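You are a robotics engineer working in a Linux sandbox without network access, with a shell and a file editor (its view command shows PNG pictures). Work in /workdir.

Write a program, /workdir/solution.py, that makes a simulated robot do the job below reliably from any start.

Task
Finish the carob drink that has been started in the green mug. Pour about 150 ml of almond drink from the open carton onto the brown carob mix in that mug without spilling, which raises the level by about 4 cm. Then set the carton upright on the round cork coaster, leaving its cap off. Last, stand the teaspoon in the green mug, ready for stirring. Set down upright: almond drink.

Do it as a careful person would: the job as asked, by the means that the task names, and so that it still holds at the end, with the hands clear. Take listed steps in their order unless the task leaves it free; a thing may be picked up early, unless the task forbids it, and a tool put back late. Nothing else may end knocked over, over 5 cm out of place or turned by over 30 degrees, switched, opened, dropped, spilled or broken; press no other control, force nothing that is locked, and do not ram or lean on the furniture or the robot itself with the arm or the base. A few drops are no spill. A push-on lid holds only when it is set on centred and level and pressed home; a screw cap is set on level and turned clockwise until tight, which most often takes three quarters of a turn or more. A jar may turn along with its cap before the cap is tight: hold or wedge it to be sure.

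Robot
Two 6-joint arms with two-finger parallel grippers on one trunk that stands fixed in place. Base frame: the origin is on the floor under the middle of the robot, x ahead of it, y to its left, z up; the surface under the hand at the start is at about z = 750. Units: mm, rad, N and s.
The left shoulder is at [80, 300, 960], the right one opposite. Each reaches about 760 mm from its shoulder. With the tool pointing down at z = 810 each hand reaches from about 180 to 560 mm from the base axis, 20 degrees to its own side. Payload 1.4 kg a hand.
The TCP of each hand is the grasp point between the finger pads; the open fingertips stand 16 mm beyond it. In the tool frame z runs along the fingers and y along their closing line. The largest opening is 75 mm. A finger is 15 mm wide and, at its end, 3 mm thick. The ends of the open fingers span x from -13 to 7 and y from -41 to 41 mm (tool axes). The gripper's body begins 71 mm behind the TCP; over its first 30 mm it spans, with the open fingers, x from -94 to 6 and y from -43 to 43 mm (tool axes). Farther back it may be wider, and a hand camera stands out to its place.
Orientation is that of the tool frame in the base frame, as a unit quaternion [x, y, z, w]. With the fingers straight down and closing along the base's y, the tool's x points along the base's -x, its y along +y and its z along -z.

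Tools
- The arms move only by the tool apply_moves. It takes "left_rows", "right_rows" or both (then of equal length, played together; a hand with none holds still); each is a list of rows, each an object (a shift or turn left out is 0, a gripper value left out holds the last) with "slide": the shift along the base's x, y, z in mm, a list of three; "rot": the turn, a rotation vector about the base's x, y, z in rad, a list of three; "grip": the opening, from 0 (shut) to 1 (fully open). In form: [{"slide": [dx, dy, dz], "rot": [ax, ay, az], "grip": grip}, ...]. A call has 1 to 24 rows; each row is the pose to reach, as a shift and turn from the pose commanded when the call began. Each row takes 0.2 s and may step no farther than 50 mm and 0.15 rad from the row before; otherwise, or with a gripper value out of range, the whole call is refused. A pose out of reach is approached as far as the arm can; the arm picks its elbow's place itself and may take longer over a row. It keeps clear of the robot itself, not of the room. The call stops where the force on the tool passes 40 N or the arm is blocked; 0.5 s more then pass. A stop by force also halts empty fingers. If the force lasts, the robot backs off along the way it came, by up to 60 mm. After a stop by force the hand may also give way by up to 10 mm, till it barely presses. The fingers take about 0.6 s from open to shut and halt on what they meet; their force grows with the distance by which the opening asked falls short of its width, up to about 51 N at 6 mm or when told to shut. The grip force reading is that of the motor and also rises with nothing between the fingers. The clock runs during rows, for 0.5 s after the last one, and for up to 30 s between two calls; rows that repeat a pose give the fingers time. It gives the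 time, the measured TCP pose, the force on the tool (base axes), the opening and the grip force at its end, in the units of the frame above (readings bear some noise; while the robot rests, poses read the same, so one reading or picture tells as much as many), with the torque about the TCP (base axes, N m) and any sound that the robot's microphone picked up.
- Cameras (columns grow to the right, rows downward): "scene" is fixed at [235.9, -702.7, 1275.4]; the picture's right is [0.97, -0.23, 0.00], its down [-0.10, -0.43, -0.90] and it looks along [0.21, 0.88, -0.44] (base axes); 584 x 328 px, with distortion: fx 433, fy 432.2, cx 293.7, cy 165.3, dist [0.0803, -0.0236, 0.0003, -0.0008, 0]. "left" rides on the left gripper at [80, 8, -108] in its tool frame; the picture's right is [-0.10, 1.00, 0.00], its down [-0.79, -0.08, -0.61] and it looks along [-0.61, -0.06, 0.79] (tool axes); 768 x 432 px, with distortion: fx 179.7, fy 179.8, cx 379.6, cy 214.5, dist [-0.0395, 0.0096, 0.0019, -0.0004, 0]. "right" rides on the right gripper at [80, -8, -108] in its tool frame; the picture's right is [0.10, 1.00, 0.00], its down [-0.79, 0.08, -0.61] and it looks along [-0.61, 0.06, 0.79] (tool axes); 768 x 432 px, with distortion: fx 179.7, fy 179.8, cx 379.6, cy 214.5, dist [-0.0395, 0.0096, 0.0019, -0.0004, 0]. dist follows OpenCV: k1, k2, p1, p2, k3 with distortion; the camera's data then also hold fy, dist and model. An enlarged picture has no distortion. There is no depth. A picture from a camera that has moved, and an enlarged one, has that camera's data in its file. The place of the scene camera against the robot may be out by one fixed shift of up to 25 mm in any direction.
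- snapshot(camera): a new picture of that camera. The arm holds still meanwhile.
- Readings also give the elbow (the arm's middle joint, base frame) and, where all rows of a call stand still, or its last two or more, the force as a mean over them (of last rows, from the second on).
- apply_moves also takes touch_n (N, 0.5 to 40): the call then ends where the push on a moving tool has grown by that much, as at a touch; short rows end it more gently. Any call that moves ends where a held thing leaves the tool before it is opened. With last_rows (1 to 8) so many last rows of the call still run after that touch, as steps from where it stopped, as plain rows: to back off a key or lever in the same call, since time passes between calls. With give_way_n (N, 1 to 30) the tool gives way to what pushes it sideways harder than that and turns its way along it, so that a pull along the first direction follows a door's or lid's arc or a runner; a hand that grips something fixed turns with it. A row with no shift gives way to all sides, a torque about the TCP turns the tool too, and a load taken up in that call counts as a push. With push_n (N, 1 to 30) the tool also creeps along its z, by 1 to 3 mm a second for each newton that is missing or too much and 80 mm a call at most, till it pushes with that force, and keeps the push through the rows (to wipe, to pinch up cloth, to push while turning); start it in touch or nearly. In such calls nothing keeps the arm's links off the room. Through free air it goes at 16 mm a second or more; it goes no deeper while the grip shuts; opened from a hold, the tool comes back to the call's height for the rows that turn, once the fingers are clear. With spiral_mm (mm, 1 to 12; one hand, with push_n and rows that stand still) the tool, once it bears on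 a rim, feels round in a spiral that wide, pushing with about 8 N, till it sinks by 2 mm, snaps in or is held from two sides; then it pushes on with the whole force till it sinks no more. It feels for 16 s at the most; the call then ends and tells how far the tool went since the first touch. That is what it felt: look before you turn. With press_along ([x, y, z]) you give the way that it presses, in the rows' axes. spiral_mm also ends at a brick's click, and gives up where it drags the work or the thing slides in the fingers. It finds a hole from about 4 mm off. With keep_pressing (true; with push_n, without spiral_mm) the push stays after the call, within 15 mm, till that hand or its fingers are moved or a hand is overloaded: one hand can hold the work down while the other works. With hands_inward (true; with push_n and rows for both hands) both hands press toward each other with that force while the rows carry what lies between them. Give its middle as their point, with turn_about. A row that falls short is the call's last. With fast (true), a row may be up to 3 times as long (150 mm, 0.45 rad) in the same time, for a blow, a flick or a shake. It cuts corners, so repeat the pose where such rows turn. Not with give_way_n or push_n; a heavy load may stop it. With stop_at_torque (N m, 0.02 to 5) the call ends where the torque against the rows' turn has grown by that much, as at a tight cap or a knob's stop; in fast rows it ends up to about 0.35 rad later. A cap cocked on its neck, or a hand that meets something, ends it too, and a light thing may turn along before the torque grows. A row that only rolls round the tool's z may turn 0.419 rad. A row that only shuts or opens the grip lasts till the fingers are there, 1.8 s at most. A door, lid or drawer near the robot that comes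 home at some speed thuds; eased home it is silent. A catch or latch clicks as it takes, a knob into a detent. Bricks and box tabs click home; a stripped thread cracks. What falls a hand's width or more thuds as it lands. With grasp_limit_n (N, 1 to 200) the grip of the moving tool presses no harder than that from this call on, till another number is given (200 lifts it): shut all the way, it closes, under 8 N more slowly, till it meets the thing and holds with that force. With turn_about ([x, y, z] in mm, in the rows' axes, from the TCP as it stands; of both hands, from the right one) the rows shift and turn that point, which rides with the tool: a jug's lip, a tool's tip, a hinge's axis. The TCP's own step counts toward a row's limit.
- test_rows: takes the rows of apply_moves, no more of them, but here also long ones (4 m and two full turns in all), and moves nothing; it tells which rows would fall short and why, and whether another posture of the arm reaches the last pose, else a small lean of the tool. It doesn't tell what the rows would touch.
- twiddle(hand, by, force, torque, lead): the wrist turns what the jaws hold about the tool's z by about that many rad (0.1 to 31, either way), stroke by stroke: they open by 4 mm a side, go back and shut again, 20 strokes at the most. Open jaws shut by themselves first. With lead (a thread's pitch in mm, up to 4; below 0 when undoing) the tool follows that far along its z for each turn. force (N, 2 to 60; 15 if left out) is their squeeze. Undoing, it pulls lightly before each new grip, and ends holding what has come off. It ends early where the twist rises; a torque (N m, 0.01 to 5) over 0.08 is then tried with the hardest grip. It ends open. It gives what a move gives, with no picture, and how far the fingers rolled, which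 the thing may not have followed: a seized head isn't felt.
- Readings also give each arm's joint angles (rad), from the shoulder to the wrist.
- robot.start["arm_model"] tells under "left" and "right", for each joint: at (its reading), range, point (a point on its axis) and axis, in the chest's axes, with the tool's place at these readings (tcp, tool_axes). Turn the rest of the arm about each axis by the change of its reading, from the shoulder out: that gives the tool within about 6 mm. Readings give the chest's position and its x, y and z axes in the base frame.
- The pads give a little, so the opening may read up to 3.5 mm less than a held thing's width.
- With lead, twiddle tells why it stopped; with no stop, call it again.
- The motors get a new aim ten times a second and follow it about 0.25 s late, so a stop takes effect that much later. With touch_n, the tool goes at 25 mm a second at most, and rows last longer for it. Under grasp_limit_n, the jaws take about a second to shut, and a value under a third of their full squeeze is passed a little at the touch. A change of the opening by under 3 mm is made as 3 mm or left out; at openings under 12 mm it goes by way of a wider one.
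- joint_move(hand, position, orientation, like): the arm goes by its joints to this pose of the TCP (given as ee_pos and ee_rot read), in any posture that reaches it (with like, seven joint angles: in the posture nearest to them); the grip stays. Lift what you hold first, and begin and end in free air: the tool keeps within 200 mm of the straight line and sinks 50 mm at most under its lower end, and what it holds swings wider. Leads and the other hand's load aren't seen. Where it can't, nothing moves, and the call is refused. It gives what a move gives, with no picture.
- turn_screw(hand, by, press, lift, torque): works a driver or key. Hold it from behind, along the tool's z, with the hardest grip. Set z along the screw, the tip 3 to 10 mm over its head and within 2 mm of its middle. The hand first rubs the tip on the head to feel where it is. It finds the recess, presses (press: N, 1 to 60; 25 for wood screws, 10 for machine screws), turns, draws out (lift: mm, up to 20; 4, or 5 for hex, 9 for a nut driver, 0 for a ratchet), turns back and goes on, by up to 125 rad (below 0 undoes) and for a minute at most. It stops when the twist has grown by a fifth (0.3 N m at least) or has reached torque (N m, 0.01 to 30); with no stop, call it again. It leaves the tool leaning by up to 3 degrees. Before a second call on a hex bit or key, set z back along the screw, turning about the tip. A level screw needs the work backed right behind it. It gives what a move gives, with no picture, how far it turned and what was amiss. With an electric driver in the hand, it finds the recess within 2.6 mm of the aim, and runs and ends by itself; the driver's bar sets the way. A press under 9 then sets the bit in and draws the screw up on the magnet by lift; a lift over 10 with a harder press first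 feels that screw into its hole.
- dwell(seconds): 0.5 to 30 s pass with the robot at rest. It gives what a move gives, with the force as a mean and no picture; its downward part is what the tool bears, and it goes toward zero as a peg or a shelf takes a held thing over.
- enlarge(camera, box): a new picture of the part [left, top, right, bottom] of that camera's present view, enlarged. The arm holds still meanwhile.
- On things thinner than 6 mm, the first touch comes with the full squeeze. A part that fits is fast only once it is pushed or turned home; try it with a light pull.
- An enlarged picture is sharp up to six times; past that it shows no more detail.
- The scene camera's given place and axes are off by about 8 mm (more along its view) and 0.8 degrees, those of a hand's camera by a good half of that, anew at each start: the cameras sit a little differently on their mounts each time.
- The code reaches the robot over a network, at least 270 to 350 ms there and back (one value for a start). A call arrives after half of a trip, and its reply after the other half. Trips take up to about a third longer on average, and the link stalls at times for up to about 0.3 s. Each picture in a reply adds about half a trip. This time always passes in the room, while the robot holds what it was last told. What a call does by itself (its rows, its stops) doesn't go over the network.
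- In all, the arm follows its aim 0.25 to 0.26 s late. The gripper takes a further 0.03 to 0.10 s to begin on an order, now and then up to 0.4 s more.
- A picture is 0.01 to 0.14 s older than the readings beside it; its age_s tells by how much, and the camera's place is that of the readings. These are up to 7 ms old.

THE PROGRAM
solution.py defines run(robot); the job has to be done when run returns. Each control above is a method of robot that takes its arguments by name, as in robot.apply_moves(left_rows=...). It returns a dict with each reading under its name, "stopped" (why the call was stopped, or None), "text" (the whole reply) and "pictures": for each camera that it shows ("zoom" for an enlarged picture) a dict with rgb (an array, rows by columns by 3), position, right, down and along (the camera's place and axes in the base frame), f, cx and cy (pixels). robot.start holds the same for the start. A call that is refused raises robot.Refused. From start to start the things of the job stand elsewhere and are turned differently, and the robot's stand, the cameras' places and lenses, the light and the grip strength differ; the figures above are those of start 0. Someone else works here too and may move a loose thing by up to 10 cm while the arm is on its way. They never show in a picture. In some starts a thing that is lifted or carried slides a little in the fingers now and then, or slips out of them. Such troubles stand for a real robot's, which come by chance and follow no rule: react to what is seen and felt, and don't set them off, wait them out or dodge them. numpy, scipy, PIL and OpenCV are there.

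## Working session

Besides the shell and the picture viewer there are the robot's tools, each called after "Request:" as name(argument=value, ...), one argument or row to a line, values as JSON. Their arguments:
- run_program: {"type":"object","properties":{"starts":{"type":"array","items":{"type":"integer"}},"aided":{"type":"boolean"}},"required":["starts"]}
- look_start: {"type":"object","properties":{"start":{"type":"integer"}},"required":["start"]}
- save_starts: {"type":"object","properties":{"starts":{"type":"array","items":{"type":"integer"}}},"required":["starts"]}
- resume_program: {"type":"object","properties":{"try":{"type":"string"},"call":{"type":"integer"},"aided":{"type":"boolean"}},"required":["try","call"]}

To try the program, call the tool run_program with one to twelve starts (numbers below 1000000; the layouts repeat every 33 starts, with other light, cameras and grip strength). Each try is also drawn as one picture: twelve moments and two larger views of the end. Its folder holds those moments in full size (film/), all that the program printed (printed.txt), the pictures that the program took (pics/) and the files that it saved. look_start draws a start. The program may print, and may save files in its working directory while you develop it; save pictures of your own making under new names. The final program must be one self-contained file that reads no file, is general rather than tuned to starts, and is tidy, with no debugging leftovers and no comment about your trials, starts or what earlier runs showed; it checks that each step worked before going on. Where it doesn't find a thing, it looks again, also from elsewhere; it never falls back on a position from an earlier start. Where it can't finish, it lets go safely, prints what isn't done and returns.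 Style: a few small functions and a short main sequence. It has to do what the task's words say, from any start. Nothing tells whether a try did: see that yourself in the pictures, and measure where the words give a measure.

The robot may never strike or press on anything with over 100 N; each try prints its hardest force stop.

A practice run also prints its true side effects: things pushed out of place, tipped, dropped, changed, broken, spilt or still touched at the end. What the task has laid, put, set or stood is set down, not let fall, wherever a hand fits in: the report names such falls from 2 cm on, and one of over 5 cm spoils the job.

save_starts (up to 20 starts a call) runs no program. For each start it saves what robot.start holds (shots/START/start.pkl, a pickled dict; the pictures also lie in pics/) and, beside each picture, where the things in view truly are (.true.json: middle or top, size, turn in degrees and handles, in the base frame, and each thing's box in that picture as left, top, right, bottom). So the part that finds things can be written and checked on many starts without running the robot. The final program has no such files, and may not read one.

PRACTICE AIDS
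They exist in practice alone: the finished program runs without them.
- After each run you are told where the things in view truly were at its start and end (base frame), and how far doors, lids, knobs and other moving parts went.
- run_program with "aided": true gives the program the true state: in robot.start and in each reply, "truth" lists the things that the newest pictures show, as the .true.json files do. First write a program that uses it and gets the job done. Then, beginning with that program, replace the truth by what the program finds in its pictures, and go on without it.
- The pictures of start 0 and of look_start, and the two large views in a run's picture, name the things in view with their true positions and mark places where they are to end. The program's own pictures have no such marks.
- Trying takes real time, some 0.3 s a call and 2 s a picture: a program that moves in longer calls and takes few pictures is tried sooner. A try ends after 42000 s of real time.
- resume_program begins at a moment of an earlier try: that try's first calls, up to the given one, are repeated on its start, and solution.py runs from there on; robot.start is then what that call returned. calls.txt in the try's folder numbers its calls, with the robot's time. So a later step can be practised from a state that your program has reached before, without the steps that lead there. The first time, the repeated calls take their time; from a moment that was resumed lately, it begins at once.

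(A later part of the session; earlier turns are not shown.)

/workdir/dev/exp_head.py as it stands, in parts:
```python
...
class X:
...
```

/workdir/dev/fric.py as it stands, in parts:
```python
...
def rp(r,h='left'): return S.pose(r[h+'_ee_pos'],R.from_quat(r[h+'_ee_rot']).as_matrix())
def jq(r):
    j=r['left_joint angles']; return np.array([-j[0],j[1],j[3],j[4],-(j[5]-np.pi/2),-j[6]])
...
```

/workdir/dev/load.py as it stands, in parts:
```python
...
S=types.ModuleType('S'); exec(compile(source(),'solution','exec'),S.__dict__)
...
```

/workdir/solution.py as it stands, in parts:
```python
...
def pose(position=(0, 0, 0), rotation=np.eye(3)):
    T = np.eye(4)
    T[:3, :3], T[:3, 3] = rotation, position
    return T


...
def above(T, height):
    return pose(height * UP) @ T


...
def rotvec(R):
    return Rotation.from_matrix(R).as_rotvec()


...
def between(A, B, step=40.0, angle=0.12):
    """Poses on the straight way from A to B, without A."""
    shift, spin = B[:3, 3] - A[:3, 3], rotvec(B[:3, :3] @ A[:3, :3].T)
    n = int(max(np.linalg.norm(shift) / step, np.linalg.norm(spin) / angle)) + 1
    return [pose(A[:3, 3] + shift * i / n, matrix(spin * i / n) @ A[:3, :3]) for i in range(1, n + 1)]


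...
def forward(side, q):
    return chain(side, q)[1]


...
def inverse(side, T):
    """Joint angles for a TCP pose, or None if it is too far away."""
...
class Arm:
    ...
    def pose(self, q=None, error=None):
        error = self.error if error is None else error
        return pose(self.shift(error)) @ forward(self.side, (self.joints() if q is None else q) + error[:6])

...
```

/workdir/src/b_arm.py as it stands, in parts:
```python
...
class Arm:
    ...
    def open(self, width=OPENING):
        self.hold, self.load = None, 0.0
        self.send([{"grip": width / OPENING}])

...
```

```bash
cd /workdir/dev; cat exp_head.py | head -40; for r in 017 018 019 020 021 022 023 024 025 026; do echo "== $r"; cut -c1-200 ../runs/${r}_*/printed.txt | head -14; done; python3 - <<'EOF'
import pickle
log=pickle.load(open('/workdir/runs/027_start57/log.pkl','rb'))
for i in (86,91): print(log[i][1]); print(log[i][2]['text'][:900])
EOF
```

```text
import pickle, numpy as np,sys
sys.path.insert(0,'/workdir/dev')
from load import S
from fric import rp,jq,app
np.set_printoptions(precision=3,suppress=True,linewidth=200)
class X:
    def __init__(s,robot,run,call):
        s.robot=robot; s.log=pickle.load(open(f'/workdir/runs/{run}/log.pkl','rb')); s.C=rp(s.log[0][2]); lost=False
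        for n,kw,r in s.log[:call+1]:
            if 'left_rows' in kw:
                s.C=app(s.C,kw['left_rows'][-1]); lost|=bool(r['stopped'])
                if lost and r['left_grip_width']>70: s.C=rp(r); lost=False
        s.show(robot.start)
    def show(s,r):
        M=rp(r); s.r=r; print(round(np.linalg.norm((s.C-M)[:3,3]),1),round(np.linalg.norm(S.rotvec(s.C[:3,:3]@M[:3,:3].T)),3),S.inverse(1,s.C)-jq(r),r['left_ee_pos'],r['left_force'],(r['stopped'] or '')[:50])
    def go(s,Ts,**kw):
        r=s.robot.apply_moves(left_rows=[{'slide':(T-s.C)[:3,3].tolist(),'rot':S.rotvec(T[:3,:3]@s.C[:3,:3].T).tolist()} for T in Ts],**kw); s.C=Ts[-1]; s.show(r); return not r['stopped']
    def poses(s,call): return [app(s.C,x) for x in s.log[call][1]['left_rows']]
== 017
109.0 [605.5, 129.0, 916.8] [0.194, 0.602, 0.0, 1.963, -0.796, 1.169, -0.063] [-5.2, 0.2, -6.7] [-0.04, 0.02, 0.06] None
115.0 [564.9, 51.4, 868.6] [0.552, 0.637, 0.0, 1.838, -0.375, 1.726, -0.674] [0.0, -0.8, -3.0] [-0.05, 0.12, -0.01] stopped in row 22 (left hand): the arm was blocked; the commanded pose is now the me
-0.1, -0.1, 959.8]
chest axes: [[1.0, 0.0, -0.0001], [0.0, 1.0, 0.0], [0.0001, 0.0, 1.0]]
stops so far: 1
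stopped in row 22 (left hand): the arm was blocked; the commanded pose is now the measured one
== 018
86.3 0.266 [ 0.002 -0.04  -0.058 -0.163  0.017  0.008] [-6.5, 0.8, -6.5] 
86.8 0.267 [-0.004 -0.04  -0.058 -0.167  0.011  0.008] [-8.8, 3.7, -6.1] 
92.5 0.272 [-0.002 -0.052 -0.057 -0.161  0.004  0.012] [-4.9, 0.7, -8.7] 
127.4 0.386 [-0.006 -0.073 -0.065 -0.24   0.007  0.018] [0.4, -0.1, -1.6] stopped in row 1 (left hand): the arm was blocked;
== 019
5.1 0.011 [ 0.002  0.01   0.003 -0.005 -0.008  0.002] [520.7, 139.7, 881.0] [0.7, -1.7, 1.9] 
[(array([23.94 , -7.082, 95.734]), array([-0.048, -0.257, -0.018])), (array([24.181, -7.015, 94.89 ]), array([-0.047, -0.256, -0.017]))]
81.8 0.251 [-0.001 -0.067 -0.047 -0.137  0.013  0.003] [521.4, 141.6, 894.1] [0.2, 0.2, -11.0] 
89.6 0.298 [ 0.    -0.056 -0.046 -0.193  0.018  0.005] [516.5, 143.1, 881.5] [-0.4, 0.6, 0.2] stopped in row 1 (left hand): the arm was blocked;
== 020
5.1 0.012 [ 0.002  0.01   0.003 -0.005 -0.008  0.002] [520.4, 139.8, 881.0] [2.0, -0.6, 1.3] 
83.6 0.255 [-0.001 -0.06  -0.053 -0.14   0.011  0.003] [527.3, 140.2, 970.6] [-0.4, -0.3, -10.6] 
77.7 0.253 [-0.001 -0.048 -0.04  -0.164  0.011  0.003] [527.5, 140.3, 970.7] [5.2, -1.5, -7.1] 
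131.7 0.453 [ 0.    -0.073 -0.058 -0.318  0.03   0.005] [504.0, 146.8, 915.5] [-0.8, -0.5, -6.1] stopped in row 1 (left hand): the arm was blocked;
== 021
5.1 0.012 [ 0.002  0.01   0.003 -0.005 -0.008  0.002] [520.4, 139.8, 881.0] [2.0, -0.6, 1.3] 
83.4 0.253 [ 0.    -0.057 -0.055 -0.142  0.016  0.002] [527.1, 140.3, 970.9] [-0.8, 0.1, -10.5] 
83.2 0.255 [ 0.    -0.057 -0.053 -0.142  0.016  0.002] [527.2, 140.2, 971.1] [-0.8, -0.5, -11.1] 
83.0 0.253 [ 0.    -0.057 -0.053 -0.142  0.016  0.002] [527.2, 140.2, 971.3] [-1.3, 0.2, -11.5] 
82.9 0.253 [ 0.    -0.057 -0.053 -0.142  0.016  0.002] [527.3, 140.2, 971.4] [-1.2, 0.5, -11.8] 
139.6 0.455 [ 0.    -0.082 -0.083 -0.287  0.035  0.003] [502.5, 147.7, 915.2] [0.8, 0.1, -4.6] stopped in row 1 (left hand): the arm was blocked;
== 022
5.1 0.012 [ 0.002  0.01   0.003 -0.005 -0.008  0.002] [520.4, 139.8, 881.0] [2.0, -0.6, 1.3] 
143.3 0.463 [ 0.    -0.093 -0.082 -0.285  0.03   0.003] [509.6, 146.1, 953.7] [-0.5, 0.3, -6.0] stopped in row 16 (left hand): the arm was blocked
== 023
5.1 0.012 [ 0.002  0.01   0.003 -0.005 -0.008  0.002] [520.4, 139.8, 881.0] [2.0, -0.6, 1.3] 
0.4 0.7
46.0 0.158 [-0.    -0.047 -0.043 -0.068 -0.001  0.009] [433.7, 158.5, 1068.3] [4.9, -0.6, -6.4] 
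32.8 0.121 [-0.002 -0.028 -0.027 -0.067 -0.002  0.007] [429.5, 159.8, 1064.2] [1.3, 0.2, -6.1] 
31.2 0.116 [-0.    -0.024 -0.027 -0.063 -0.002  0.009] [428.8, 159.8, 1058.5] [-5.3, 1.2, -9.2] 
32.9 0.125 [-0.004 -0.029 -0.02  -0.075 -0.002  0.007] [444.1, 155.7, 1048.8] [1.6, -0.3, -3.1] 
0.4 0.55
48.3 0.18 [ 0.005 -0.051 -0.021 -0.106  0.014  0.002] [431.8, 159.4, 1066.5] [4.2, -1.2, -4.4] 
41.0 0.148 [ 0.005 -0.031 -0.029 -0.088  0.012  0.004] [427.2, 160.5, 1055.4] [-3.6, -1.2, -8.6] 
39.1 0.142 [ 0.003 -0.028 -0.028 -0.088  0.011  0.002] [426.6, 160.9, 1049.8] [-1.9, 0.0, -7.4] 
42.1 0.155 [ 0.005 -0.031 -0.021 -0.102  0.011  0.004] [439.0, 156.6, 1040.4] [0.9, -0.6, -5.4] 
0.4 0.4
56.8 0.203 [ 0.001 -0.05  -0.029 -0.122  0.015  0.002] [431.1, 159.9, 1057.9] [4.6, -1.6, -5.5] 
48.5 0.17 [ 0.005 -0.028 -0.034 -0.107  0.017  0.002] [425.6, 160.8, 1047.3] [4.5, -0.6, -4.9] 
== 024
5.1 0.012 [ 0.002  0.01   0.003 -0.005 -0.008  0.002] [520.4, 139.8, 881.0] [2.0, -0.6, 1.3] 
83.7 0.255 [-0.001 -0.06  -0.053 -0.14   0.011  0.003] [527.4, 140.5, 970.5] [-5.1, 0.1, -10.6] 
83.5 0.255 [-0.001 -0.06  -0.053 -0.14   0.011  0.003] [527.4, 140.2, 970.7] [-1.3, -0.1, -11.0] 
83.4 0.254 [-0.001 -0.06  -0.051 -0.142  0.011  0.003] [527.4, 140.2, 970.8] [-0.3, 0.1, -11.3] 
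83.2 0.255 [-0.001 -0.06  -0.051 -0.142  0.011  0.003] [527.5, 140.2, 971.0] [1.1, -0.5, -11.2] 
82.9 0.255 [-0.001 -0.06  -0.051 -0.142  0.011  0.003] [527.5, 140.2, 971.3] [-0.2, -0.3, -9.9] 
82.8 0.253 [-0.001 -0.06  -0.051 -0.142  0.011  0.003] [527.6, 140.2, 971.4] [0.2, -0.1, -10.6] 
82.6 0.253 [-0.001 -0.06  -0.051 -0.142  0.011  0.003] [527.6, 140.2, 971.6] [-0.6, -0.7, -10.7] 
82.5 0.253 [-0.001 -0.058 -0.051 -0.142  0.011  0.003] [527.7, 140.2, 971.7] [-0.8, 0.3, -10.4] 
82.3 0.253 [-0.001 -0.058 -0.051 -0.142  0.011  0.003] [527.9, 140.2, 971.8] [1.2, -0.2, -11.8] 
85.0 0.264 [-0.001 -0.061 -0.049 -0.154  0.013  0.003] [526.9, 140.6, 972.1] [-0.3, -0.3, -10.8] 
146.5 0.478 [ 0.    -0.098 -0.077 -0.299  0.032  0.005] [502.6, 147.7, 918.0] [0.7, 0.2, -5.5] stopped in row 1 (left hand): the arm was blocked;
== 025
5.1 0.012 [ 0.002  0.01   0.003 -0.005 -0.008  0.002] [520.4, 139.8, 881.0] [2.0, -0.6, 1.3] 
0.6
Traceback (most recent call last):
  File "solution.py", line 28, in run
    if not to(S.inverse(1,T)+[0,0.06,0.06,0,0,0]): return
              ~~~~~~~~~~~~~~^~~~~~~~~~~~~~~~~~~~
TypeError: unsupported operand type(s) for +: 'NoneType' and 'list'
== 026
5.1 0.012 [ 0.002  0.01   0.003 -0.005 -0.008  0.002] [520.4, 139.8, 881.0] [2.0, -0.6, 1.3] 
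0.95
45.4 0.121 [-0.002 -0.032 -0.049 -0.041  0.004 -0.01 ] [608.0, 179.9, 891.0] [-10.0, 2.0, -8.1] 
53.2 0.14 [ 0.    -0.049 -0.041 -0.05   0.009 -0.005] [612.7, 178.7, 901.1] [-13.8, 2.1, -10.8] 
61.4 0.159 [ 0.    -0.067 -0.035 -0.059  0.011 -0.003] [617.2, 178.1, 911.1] [-11.4, 1.6, -11.6] 
55.4 0.145 [-0.002 -0.059 -0.031 -0.053  0.011 -0.005] [619.0, 178.1, 912.3] [8.2, -1.4, -5.5] 
53.1 0.144 [ 0.    -0.059 -0.025 -0.059  0.014 -0.003] [617.4, 178.2, 911.7] [10.5, -1.4, -6.6] 
47.8 0.136 [-0.002 -0.051 -0.02  -0.063  0.013 -0.005] [617.6, 178.5, 909.2] [1.4, 0.1, -6.3] 
40.1 0.118 [ 0.    -0.033 -0.025 -0.06   0.013 -0.005] [618.1, 178.1, 894.9] [1.3, 0.1, -4.0] 
0.85
53.6 0.156 [ 0.    -0.046 -0.028 -0.08   0.011 -0.005] [625.1, 177.0, 896.7] [2.7, -0.2, -7.3] 
67.6 0.175 [-0.003 -0.066 -0.041 -0.068  0.011 -0.005] [629.8, 177.1, 900.8] [-11.2, 2.1, -12.1] 
76.7 0.194 [ 0.    -0.076 -0.051 -0.068  0.013 -0.003] [632.5, 175.2, 911.1] [-1.3, 0.2, -10.0] 
69.0 0.181 [ 0.    -0.066 -0.042 -0.073  0.013 -0.005] [633.3, 174.8, 914.3] [8.7, -0.9, -8.0] 
{'left_rows': [{'slide': [2.753392453104084, -0.5266182059273063, 12.333186928282771], 'rot': [-0.027036877798707955, -0.0515035179878552, -0.010552328837943168]}, {'slide': [0.05202702122960545, 1.0586504988637415, -0.9310007369118694], 'rot': [-0.013675535897606344, 0.005248091758067577, -0.004095467159831983]}]}
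clock: 147.5
left_ee_pos: [619.7, 117.4, 910.0]
left_ee_rot: [0.224, 0.764, -0.196, 0.573]
left_force: [0.3, -0.4, -4.9]
left_wrist_torque: [0.0, -0.01, -0.07]
left_grip_width: 58.4
left_gripper_force: 21.9
left_joint angles: [0.215, 0.642, 0.0, 1.82, -0.599, 1.187, -0.068]
left_elbow: [234.1, 262.0, 1170.8]
right_ee_pos: [504.4, -121.6, 1073.6]
right_ee_rot: [0.757, -0.589, -0.057, -0.277]
right_force: [-3.2, -0.7, -2.6]
right_wrist_torque: [-0.01, 0.0, -0.06]
right_grip_width: 75.0
right_gripper_force: 0.0
right_joint angles: [0.332, 0.553, 0.0, 0.789, 1.372, 1.178, -1.401]
right_elbow: [210.0, -247.9, 1185.1]
left joints allow a turn about the tool's z of: [1.92, -2.094]
chest position: [-0.1, -0.1, 959.8]
chest axes: [[1.0, 0.0, -0.0001], [0.0, 1.0, 0.0], [0.0001, 0.0, 1.0]]
{'left_rows': [{'slide': [8.317027872203994, 0.028642043009980966, 13.475273876410597], 'rot': [-0.0012527944044826156, -0.024036934442881453, 0.004102120771933648]}, {'slide': [9.013776521171735, 1.3610385668899596, 10.247006641937901], 'rot': [0.004535929414962612, -0.012143087838787042, 0.007403817489535438]}, {'slide': [1.3869034566196206, 2.996430156687069, -7.06095856206764], 'rot': [0.012960153639560752, 0.02645247090041337, 0.007264703058992762]}]}
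clock: 152.5
left_ee_pos: [608.5, 123.7, 878.8]
left_ee_rot: [0.217, 0.8, -0.195, 0.525]
left_force: [-0.6, 0.0, -1.3]
left_wrist_torque: [-0.04, 0.16, -0.02]
left_grip_width: 58.4
left_gripper_force: 22.2
left_joint angles: [0.209, 0.665, 0.0, 1.815, -0.496, 1.192, -0.07]
left_elbow: [239.0, 261.8, 1168.3]
right_ee_pos: [506.8, -122.2, 1068.5]
right_ee_rot: [0.759, -0.59, -0.06, -0.267]
right_force: [1.2, 0.2, 1.4]
right_wrist_torque: [-0.03, 0.02, 0.0]
right_grip_width: 75.0
right_gripper_force: 0.0
right_joint angles: [0.332, 0.585, 0.0, 0.75, 1.398, 1.183, -1.407]
right_elbow: [217.1, -246.0, 1179.9]
left joints allow a turn about the tool's z of: [1.92, -2.094]
chest position: [-0.2, -0.1, 959.8]
chest axes: [[1.0, 0.0, 0.0], [0.0, 1.0, 0.0], [0.0, 0.0, 1.0]]
stops so far: 1
stopped in row 3 (left hand): the arm was blocked; the commanded pose is now the measured one
```

```bash
cd /workdir/dev; ls ../runs/024_start67; cut -c1-220 ../runs/024_start67/calls.txt | tail -14;  for r in 018 019 020 021 022; do echo; cut -c1-250 ../runs/${r}_*/calls.txt | tail -5; done
```

```text
calls.txt
film
film.png
pics
printed.txt
solution.py
63 124.2 s apply_moves
64 126.1 s apply_moves
65 126.4 s enlarge
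66 129.4 s apply_moves
67 130.5 s apply_moves
68 131.6 s apply_moves
69 132.6 s apply_moves
70 133.8 s apply_moves
71 134.8 s apply_moves
72 135.8 s apply_moves
73 136.9 s apply_moves
74 137.9 s apply_moves
75 139.0 s apply_moves
76 140.5 s apply_moves

56 108.3 s enlarge
57 109.0 s enlarge
58 110.3 s apply_moves
59 111.4 s apply_moves
60 112.9 s apply_moves

63 124.2 s apply_moves
64 126.1 s apply_moves
65 126.4 s enlarge
66 129.5 s apply_moves
67 131.1 s apply_moves

64 126.1 s apply_moves
65 126.4 s enlarge
66 130.3 s apply_moves
67 131.4 s apply_moves
68 132.9 s apply_moves

66 130.3 s apply_moves
67 131.4 s apply_moves
68 132.4 s apply_moves
69 133.5 s apply_moves
70 135.1 s apply_moves

62 123.1 s apply_moves
63 124.2 s apply_moves
64 126.1 s apply_moves
65 126.4 s enlarge
66 131.2 s apply_moves
```

```bash
cd /workdir/runs; for r in 018 019 020 021 022 024; do echo "== $r"; tail -n +2 ${r}_*/solution.py | grep -v -E "^import|^from|^sys|^np.set" | tail -12 | cut -c1-230; done
```

```text
== 018
def run(robot):
    log=pickle.load(open('/workdir/runs/016_start57/log.pkl','rb'))
    C=rp(log[0][2])
    for n,kw,r in log[:58]:
        if 'left_rows' in kw: C=app(C,kw['left_rows'][-1])
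    def show(r):
        M=rp(r); print(round(np.linalg.norm((C-M)[:3,3]),1),round(np.linalg.norm(S.rotvec(C[:3,:3]@M[:3,:3].T)),3),S.inverse(1,C)-jq(r),r['left_force'],(r['stopped'] or '')[:50])
    show(robot.start)
    for T in [app(C,x) for x in log[58][1]['left_rows']]:
        row={'slide':(T-C)[:3,3].tolist(),'rot':S.rotvec(T[:3,:3]@C[:3,:3].T).tolist()}; C=T
        r=robot.apply_moves(left_rows=[row]); show(r)
        if r['stopped']: break
== 019
    def go(s,Ts,**kw):
        r=s.robot.apply_moves(left_rows=[{'slide':(T-s.C)[:3,3].tolist(),'rot':S.rotvec(T[:3,:3]@s.C[:3,:3].T).tolist()} for T in Ts],**kw); s.C=Ts[-1]; s.show(r); return not r['stopped']
    def poses(s,call): return [app(s.C,x) for x in s.log[call][1]['left_rows']]
def run(robot):
    x=X(robot,'016_start67',65)
    print([ (np.array(a['slide']),np.array(a['rot'])) for a in (x.log[66][1]['left_rows'][-1],x.log[85][1]['left_rows'][-1])])
    P=x.poses(66)
    if not x.go(P+[P[-1]]*5): return
    for k in range(8):
        if not x.go([S.above(x.C,-6)]): return
    for k in range(8):
        if not x.go([S.above(x.C,8)]): return
== 020
    def go(s,Ts,**kw):
        r=s.robot.apply_moves(left_rows=[{'slide':(T-s.C)[:3,3].tolist(),'rot':S.rotvec(T[:3,:3]@s.C[:3,:3].T).tolist()} for T in Ts],**kw); s.C=Ts[-1]; s.show(r); return not r['stopped']
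    def poses(s,call): return [app(s.C,x) for x in s.log[call][1]['left_rows']]
def run(robot):
    x=X(robot,'016_start67',65)
    P=x.poses(66); P+=[S.above(P[-1],h) for h in (20,40,60,80)]
    def t(): print('     true',[(k['centre'],k['tilt']) for k in x.r['truth'] if 'carton' in k['name']])
    if not x.go(P+[P[-1]]*5): return
    for k in range(8):
        if not x.go([S.above(x.C,-6)]): return
    for k in range(8):
        if not x.go([S.above(x.C,8)]): return
== 021
    def show(s,r):
        M=rp(r); s.r=r; print(round(np.linalg.norm((s.C-M)[:3,3]),1),round(np.linalg.norm(S.rotvec(s.C[:3,:3]@M[:3,:3].T)),3),S.inverse(1,s.C)-jq(r),r['left_ee_pos'],r['left_force'],(r['stopped'] or '')[:50])
    def go(s,Ts,**kw):
        r=s.robot.apply_moves(left_rows=[{'slide':(T-s.C)[:3,3].tolist(),'rot':S.rotvec(T[:3,:3]@s.C[:3,:3].T).tolist()} for T in Ts],**kw); s.C=Ts[-1]; s.show(r); return not r['stopped']
    def poses(s,call): return [app(s.C,x) for x in s.log[call][1]['left_rows']]
def run(robot):
    x=X(robot,'016_start67',65)
    P=x.poses(66); P+=[S.above(P[-1],h) for h in (20,40,60,80)]
    if not x.go(P+[P[-1]]*5): return
    def dq(*d): return x.go([S.forward(1,S.inverse(1,x.C)+np.array([0,*d,0,0]))])
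    for d in [(0,0,0)]*3+[(0.01,0,0),(0.01,0,0),(0,0.01,0),(0,0.01,0),(0.01,0,0),(0,0,0.01),(0,0,0.01),(0,0,0)]+[(0,0,-0.006)]*14:
        if not dq(*d): return
== 022
    if not x.go(P+[P[-1]]*5): return
    C0=x.C; q0=S.inverse(1,C0)
    def to(q): return x.go([S.forward(1,p) for p in np.linspace(S.inverse(1,x.C),q,14)[1:]]+[S.forward(1,q)]*2)
    def probe():
        q=S.inverse(1,x.C)
        for d in ([0,0.03,0.02,0.035,0,0],[0,0.04,0.03,0.05,0,0],[0,0.06,0.05,0.08,0,0]):
            if not x.go([S.forward(1,q+np.array(d))]): return False
        return True
    for back,pitch in ((0.4,0.7),(0.4,0.55),(0.4,0.4),(0.4,0.25),(0.4,0.1),(0.4,0),(0.2,0)):
        T=S.pose(C0[:3,3]-back*250*S.ring(np.array(q0[0]))+[0,0,20],C0[:3,:3]@S.turn('y',pitch))
        print(back,pitch)
        if not (to(S.inverse(1,T)) and probe()): return
== 024
    def show(s,r):
        M=rp(r); s.r=r; print(round(np.linalg.norm((s.C-M)[:3,3]),1),round(np.linalg.norm(S.rotvec(s.C[:3,:3]@M[:3,:3].T)),3),S.inverse(1,s.C)-jq(r),r['left_ee_pos'],r['left_force'],(r['stopped'] or '')[:50])
    def go(s,Ts,**kw):
        r=s.robot.apply_moves(left_rows=[{'slide':(T-s.C)[:3,3].tolist(),'rot':S.rotvec(T[:3,:3]@s.C[:3,:3].T).tolist()} for T in Ts],**kw); s.C=Ts[-1]; s.show(r); return not r['stopped']
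    def poses(s,call): return [app(s.C,x) for x in s.log[call][1]['left_rows']]
def run(robot):
    x=X(robot,'016_start67',65)
    P=x.poses(66); P+=[S.above(P[-1],h) for h in (20,40,60,80)]
    if not x.go(P): return
    def dq(*d): return x.go([S.forward(1,S.inverse(1,x.C)+np.array([*d,0,0]))])
    for d in [(0,0,0,0)]*8+[(0,-0.006,0,0)]*4+[(0.05,0,0,0),(-0.05,0,0,0)]*3+[(0.003,0,0,0),(-0.003,0,0,0)]*3:
        if not dq(*d): return
```

```bash
cd /workdir; cp dev/exp_head.py solution.py; cat >> solution.py <<'EOF'
def run(robot):
    x=X(robot,'027_start57',90); base=S.above(x.C,60); qb=S.inverse(1,base)
    def go(Ts,tag,**kw):
        M0=rp(x.r); C0=x.C
        r=robot.apply_moves(left_rows=[{'slide':(T-x.C)[:3,3].tolist(),'rot':S.rotvec(T[:3,:3]@x.C[:3,:3].T).tolist()} for T in Ts],**kw); x.C=Ts[-1]; x.r=r; M=rp(r)
        d=lambda A,B:'%.3f/%.1f'%(np.linalg.norm(S.rotvec(A[:3,:3]@B[:3,:3].T)),np.linalg.norm((A-B)[:3,3]))
        if r['stopped']: print(tag,'BLOCK',d(x.C,M0)); x.C=M0; return False
        print(tag,d(x.C,M),'moved',d(M,M0)); return True
    def restore():
        top=S.forward(1,qb+[0,-0.02,-0.015,-0.035,0,0])
        return go(S.between(x.C,top,25,0.08)+[top,base],'restore')
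    if not restore(): return
    for tag,Ts in [('z-2',[-2]),('z0',[0]),('z-4',[-4]),('z0',[0]),('z-8',[-8]),('z0',[0]),('w',[4,4,0]),('w',[4,4,-6]),('z0',[0]),('w',[10,8,-7]),('z0',[0]),('z+5',[5]),('z0',[0])]*2:
        if not go([S.above(base,h) for h in Ts],tag) and not restore(): return
EOF
```

```text
(no output)
```

Request:
resume_program(
  try="027_start57",
  call=90,
)

```text
start 57: the program ran to its end; ended at 164 s after 9 calls; force stops 0; side effects: almond carton is still touched; picture: runs/028_start57/film.png
truly, at the start (base frame, mm): almond drink carton middle [447.0, 139.0, 851.0], turned 59.0 degrees; mug middle [603.0, -38.0, 797.0], turned 3.0 degrees; coaster middle [588.0, 72.0, 753.0], turned -174.0 degrees; teaspoon middle [428.0, -51.0, 757.0], turned 105.0 degrees; lid middle [400.0, 370.0, 755.0], turned -90.0 degrees; kitchen scale tare button middle [522.0, 491.0, 769.0], slid to -0.0 (shut 0.0, open 2.0); lid middle [685.0, 264.0, 849.0], turned -75.0 degrees; carob jar middle [685.0, 264.0, 801.0], turned -75.0 degrees; small dish middle [685.0, -356.0, 763.0], turned -90.0 degrees; napkin middle [611.0, -526.0, 752.0], its own corners [[539.0, -441.0, 751.0], [536.0, -453.0, 752.0], [544.0, -450.0, 753.0], [546.0, -449.0, 755.0]], 27% lying open; kitchen scale middle [605.0, 550.0, 759.0], turned -87.0 degrees; small dish middle [725.0, 29.0, 763.0], turned -90.0 degrees
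truly, at the end (base frame, mm): almond drink carton middle [600.0, 121.0, 875.0], turned -35.0 degrees; mug middle [603.0, -38.0, 797.0], turned 3.0 degrees; coaster middle [588.0, 72.0, 753.0], turned -174.0 degrees; teaspoon middle [428.0, -51.0, 757.0], turned 105.0 degrees; lid middle [685.0, 264.0, 849.0], turned -75.0 degrees; carob jar middle [685.0, 264.0, 801.0], turned -75.0 degrees; small dish middle [725.0, 29.0, 763.0], turned -90.0 degrees; painted mug middle [800.0, -109.0, 801.0], turned -90.0 degrees; syrup bottle flip lid middle [925.0, 109.0, 921.0], turned to -0.0 degrees (shut 0.0, open 150.0); syrup bottle middle [925.0, 109.0, 833.0], turned -96.0 degrees; lid middle [400.0, 370.0, 755.0], turned -90.0 degrees; lid middle [930.0, 4.0, 844.0], turned -80.0 degrees; spice jar middle [930.0, 4.0, 800.0], turned -80.0 degrees; kitchen scale tare button middle [522.0, 491.0, 769.0], slid to -0.0 (shut 0.0, open 2.0); lid middle [900.0, 419.0, 859.0], turned -82.0 degrees; almonds jar middle [900.0, 419.0, 806.0], turned -82.0 degrees
truly, parts that move: kitchen scale tare button slides from 0 (shut) to 2 (open) mm: -0 at the start, -0 to -0 on the way, -0 at the end; syrup bottle flip lid turns from 0 (shut) to 150 (open) degrees: -0 at the start, -0 to -0 on the way, -0 at the end
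66.9 0.209 [ 0.005 -0.032 -0.031 -0.144  0.018 -0.002] [619.2, 117.3, 909.6] [0.9, -0.5, -5.3] 
restore 0.215/72.2 moved 0.006/53.7
z-2 0.220/73.0 moved 0.006/2.9
z0 0.221/75.0 moved 0.002/0.1
z-4 0.225/73.3 moved 0.004/2.3
z0 0.225/76.8 moved 0.000/0.4
z-8 0.221/69.9 moved 0.004/1.1
z0 0.230/79.5 moved 0.010/2.0
w BLOCK 0.230/79.5
restore BLOCK 0.437/143.5
```

```bash
cd /workdir; cp dev/exp_head.py solution.py; cat >> solution.py <<'EOF'
def run(robot):
    x=X(robot,'027_start57',90); base=S.above(x.C,75); qb=S.inverse(1,base)
    def go(Ts,**kw):
        M0=rp(x.r); C0=x.C; t0=x.r['clock']; extra=kw.pop('extra',{})
        rows=[{'slide':(T-x.C)[:3,3].tolist(),'rot':S.rotvec(T[:3,:3]@x.C[:3,:3].T).tolist(),**extra} for T in Ts]
        if kw.pop('both',0): kw['right_rows']=[{} for r in rows]
        r=robot.apply_moves(left_rows=rows,**kw); x.C=Ts[-1]; x.r=r; M=rp(r)
        if r['stopped']: x.C=S.forward(1,jq(r)+[0,-0.03,-0.025,-0.135,0,0]); return 'B' if 'blocked' in r['stopped'] else 'X'+r['stopped'][:60]
        return '%.0f'%(100*np.linalg.norm(S.rotvec(x.C[:3,:3]@M[:3,:3].T)))
    for kw in [{},{'fast':True},{'stop_at_torque':5},{'touch_n':40},{'give_way_n':30},{'extra':{'grip':0}},{'both':1},{'turn_about':[0,0,0]}]:
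        o=[]; t=x.r['clock']
        try:
            for k in range(10):
                o.append(go(S.between(x.C,S.above(base,3*(k%2)),25,0.08),**kw))
                if x.r['left_ee_pos'][2]<890 or x.r['left_grip_width']<40: print('low',o); return
        except robot.Refused as e: o.append(str(e)[:80])
        print(kw,' '.join(o),x.r['left_ee_pos'],round(x.r['clock']-t))
EOF
```

```text
(no output)
```

Request:
resume_program(
  try="027_start57",
  call=90,
)

```text
start 57: the program ran to its end; ended at 323 s after 80 calls; force stops 0; side effects: almond carton is still touched; picture: runs/029_start57/film.png
truly, at the start (base frame, mm): almond drink carton middle [447.0, 139.0, 851.0], turned 59.0 degrees; mug middle [603.0, -38.0, 797.0], turned 3.0 degrees; coaster middle [588.0, 72.0, 753.0], turned -174.0 degrees; teaspoon middle [428.0, -51.0, 757.0], turned 105.0 degrees; lid middle [400.0, 370.0, 755.0], turned -90.0 degrees; kitchen scale tare button middle [522.0, 491.0, 769.0], slid to -0.0 (shut 0.0, open 2.0); lid middle [685.0, 264.0, 849.0], turned -75.0 degrees; carob jar middle [685.0, 264.0, 801.0], turned -75.0 degrees; small dish middle [685.0, -356.0, 763.0], turned -90.0 degrees; napkin middle [611.0, -526.0, 752.0], its own corners [[539.0, -441.0, 751.0], [536.0, -453.0, 752.0], [544.0, -450.0, 753.0], [546.0, -449.0, 755.0]], 27% lying open; kitchen scale middle [605.0, 550.0, 759.0], turned -87.0 degrees; small dish middle [725.0, 29.0, 763.0], turned -90.0 degrees
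truly, at the end (base frame, mm): almond drink carton middle [628.0, 112.0, 938.0], turned -35.0 degrees; mug middle [603.0, -38.0, 797.0], turned 3.0 degrees; coaster middle [588.0, 72.0, 753.0], turned -174.0 degrees; teaspoon middle [428.0, -51.0, 757.0], turned 105.0 degrees; lid middle [685.0, 264.0, 849.0], turned -75.0 degrees; carob jar middle [685.0, 264.0, 801.0], turned -75.0 degrees; small dish middle [725.0, 29.0, 763.0], turned -90.0 degrees; syrup bottle flip lid middle [925.0, 109.0, 921.0], turned to -0.0 degrees (shut 0.0, open 150.0); painted mug middle [800.0, -109.0, 801.0], turned -90.0 degrees; syrup bottle middle [925.0, 109.0, 833.0], turned -96.0 degrees; lid middle [930.0, 4.0, 844.0], turned -80.0 degrees; spice jar middle [930.0, 4.0, 800.0], turned -80.0 degrees; lid middle [400.0, 370.0, 755.0], turned -90.0 degrees; lid middle [900.0, 419.0, 859.0], turned -82.0 degrees; almonds jar middle [900.0, 419.0, 806.0], turned -82.0 degrees
truly, parts that move: kitchen scale tare button slides from 0 (shut) to 2 (open) mm: -0 at the start, -0 to -0 on the way, -0 at the end; syrup bottle flip lid turns from 0 (shut) to 150 (open) degrees: -0 at the start, -0 to -0 on the way, -0 at the end
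66.9 0.209 [ 0.005 -0.032 -0.031 -0.144  0.018 -0.002] [619.2, 117.5, 909.6] [-0.4, 0.1, -5.1] 
{} 24 B B B 25 B 26 B B 26 [620.0, 119.2, 961.9] 18
{'fast': True} B 26 B B 26 B 27 26 B 25 [621.0, 118.3, 963.7] 16
{'stop_at_torque': 5} B 26 B B B 26 B 25 B 25 [621.2, 118.4, 964.8] 17
{'touch_n': 40} B B B B B B B B B 26 [621.2, 117.1, 962.7] 48
{'give_way_n': 30} B B B B B 27 B B 26 B [597.2, 125.1, 906.7] 19
{'extra': {'grip': 0}} 26 B B 26 B B 26 B B B [598.3, 126.4, 907.6] 19
{'both': 1} 27 B 25 B B 27 B B B B [597.0, 125.3, 906.3] 18
{'turn_about': [0, 0, 0]} B 26 B B B 25 B 25 B 25 [621.1, 117.7, 963.6] 18
```

```bash
cd /workdir; cp dev/exp_head.py solution.py; cat >> solution.py <<'EOF'
def run(robot):
    x=X(robot,'027_start57',90); base=S.above(x.C,75); qb=S.inverse(1,base)
    def go(Ts,**kw):
        M0=rp(x.r)
        rows=[{'slide':(T-x.C)[:3,3].tolist(),'rot':S.rotvec(T[:3,:3]@x.C[:3,:3].T).tolist()} for T in Ts]
        r=robot.apply_moves(left_rows=rows,**kw); x.C=Ts[-1]; x.r=r; M=rp(r)
        if r['stopped']: x.C=S.forward(1,jq(r)+[0,-0.03,-0.025,-0.135,0,0]); return 'B'
        return '%.0f'%(100*np.linalg.norm(S.rotvec(x.C[:3,:3]@M[:3,:3].T)))
    for k,back in [(1.6,0),(2.5,0),(2.5,120)]:
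      base=S.pose([-0.82*back,0.57*back*0.5,0])@base; qb=S.inverse(1,base)
      for name,hs in [('1',[3]),('2',[3,0]),('3',[3,3,0]),('3null',[0,0,0]),('6',[3,3,3,3,3,0]),('1+4',[2,2,2,2,2])]:
        o=[]
        for rep in range(2):
            top=S.forward(1,qb+k*np.array([0,-0.02,-0.015,-0.035,0,0]))
            for _ in range(4):
                o.append('r'+go(S.between(x.C,top,25,0.08)+[top,top]+S.between(top,base,40,0.12)))
                if o[-1]!='rB': break
            for i in range(3):
                o.append(go([S.above(base,h*(-1)**i) for h in hs]))
                if o[-1]=='B': break
            if x.r['left_ee_pos'][2]<890 or x.r['left_grip_width']<40: print('low',o); return
        print(k,back,name,' '.join(o))
EOF
```

```text
(no output)
```

Request:
resume_program(
  try="027_start57",
  call=90,
)

```text
start 57: the program ran to its end; ended at 397 s after 145 calls; force stops 0; side effects: almond carton is still touched; picture: runs/030_start57/film.png
truly, at the start (base frame, mm): almond drink carton middle [447.0, 139.0, 851.0], turned 59.0 degrees; mug middle [603.0, -38.0, 797.0], turned 3.0 degrees; coaster middle [588.0, 72.0, 753.0], turned -174.0 degrees; teaspoon middle [428.0, -51.0, 757.0], turned 105.0 degrees; lid middle [400.0, 370.0, 755.0], turned -90.0 degrees; kitchen scale tare button middle [522.0, 491.0, 769.0], slid to -0.0 (shut 0.0, open 2.0); lid middle [685.0, 264.0, 849.0], turned -75.0 degrees; carob jar middle [685.0, 264.0, 801.0], turned -75.0 degrees; small dish middle [685.0, -356.0, 763.0], turned -90.0 degrees; napkin middle [611.0, -526.0, 752.0], its own corners [[539.0, -441.0, 751.0], [536.0, -453.0, 752.0], [544.0, -450.0, 753.0], [546.0, -449.0, 755.0]], 27% lying open; kitchen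 scale middle [605.0, 550.0, 759.0], turned -87.0 degrees; small dish middle [725.0, 29.0, 763.0], turned -90.0 degrees
truly, at the end (base frame, mm): almond drink carton middle [532.0, 144.0, 968.0], turned -35.0 degrees; mug middle [603.0, -38.0, 797.0], turned 3.0 degrees; coaster middle [588.0, 72.0, 753.0], turned -174.0 degrees; teaspoon middle [428.0, -51.0, 757.0], turned 105.0 degrees; lid middle [685.0, 264.0, 849.0], turned -75.0 degrees; carob jar middle [685.0, 264.0, 801.0], turned -75.0 degrees; small dish middle [725.0, 29.0, 763.0], turned -90.0 degrees; lid middle [400.0, 370.0, 755.0], turned -90.0 degrees; painted mug middle [800.0, -109.0, 801.0], turned -90.0 degrees; syrup bottle flip lid middle [925.0, 109.0, 921.0], turned to -0.0 degrees (shut 0.0, open 150.0); syrup bottle middle [925.0, 109.0, 833.0], turned -96.0 degrees
truly, parts that move: kitchen scale tare button slides from 0 (shut) to 2 (open) mm: -0 at the start, -0 to -0 on the way, -0 at the end; syrup bottle flip lid turns from 0 (shut) to 150 (open) degrees: -0 at the start, -0 to -0 on the way, -0 at the end
66.9 0.209 [ 0.005 -0.032 -0.031 -0.144  0.018 -0.002] [619.2, 117.5, 909.6] [-0.4, 0.1, -5.1] 
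1.6 0 1 r21 21 22 22 r21 22 22 23
1.6 0 2 r21 22 22 22 r21 22 22 22
1.6 0 3 r21 22 23 23 r21 22 22 22
1.6 0 3null r21 21 22 22 r21 21 21 21
1.6 0 6 rB r21 22 22 22 r21 22 22 22
1.6 0 1+4 r20 21 21 22 r22 22 22 22
2.5 0 1 r21 22 22 22 r20 21 22 22
2.5 0 2 r20 21 21 22 r20 21 22 22
2.5 0 3 r20 21 21 22 r20 21 22 22
2.5 0 3null r20 20 20 20 r20 20 20 20
2.5 0 6 r20 21 22 22 r20 21 22 22
2.5 0 1+4 r20 21 22 22 r20 20 21 21
2.5 120 1 r20 20 21 22 r20 20 21 22
2.5 120 2 r19 20 21 21 r19 20 20 21
2.5 120 3 r20 21 21 21 r20 21 21 21
2.5 120 3null r19 20 20 20 r19 20 20 20
2.5 120 6 r20 21 21 22 r19 21 21 21
2.5 120 1+4 r20 20 21 21 r20 20 21 21
```

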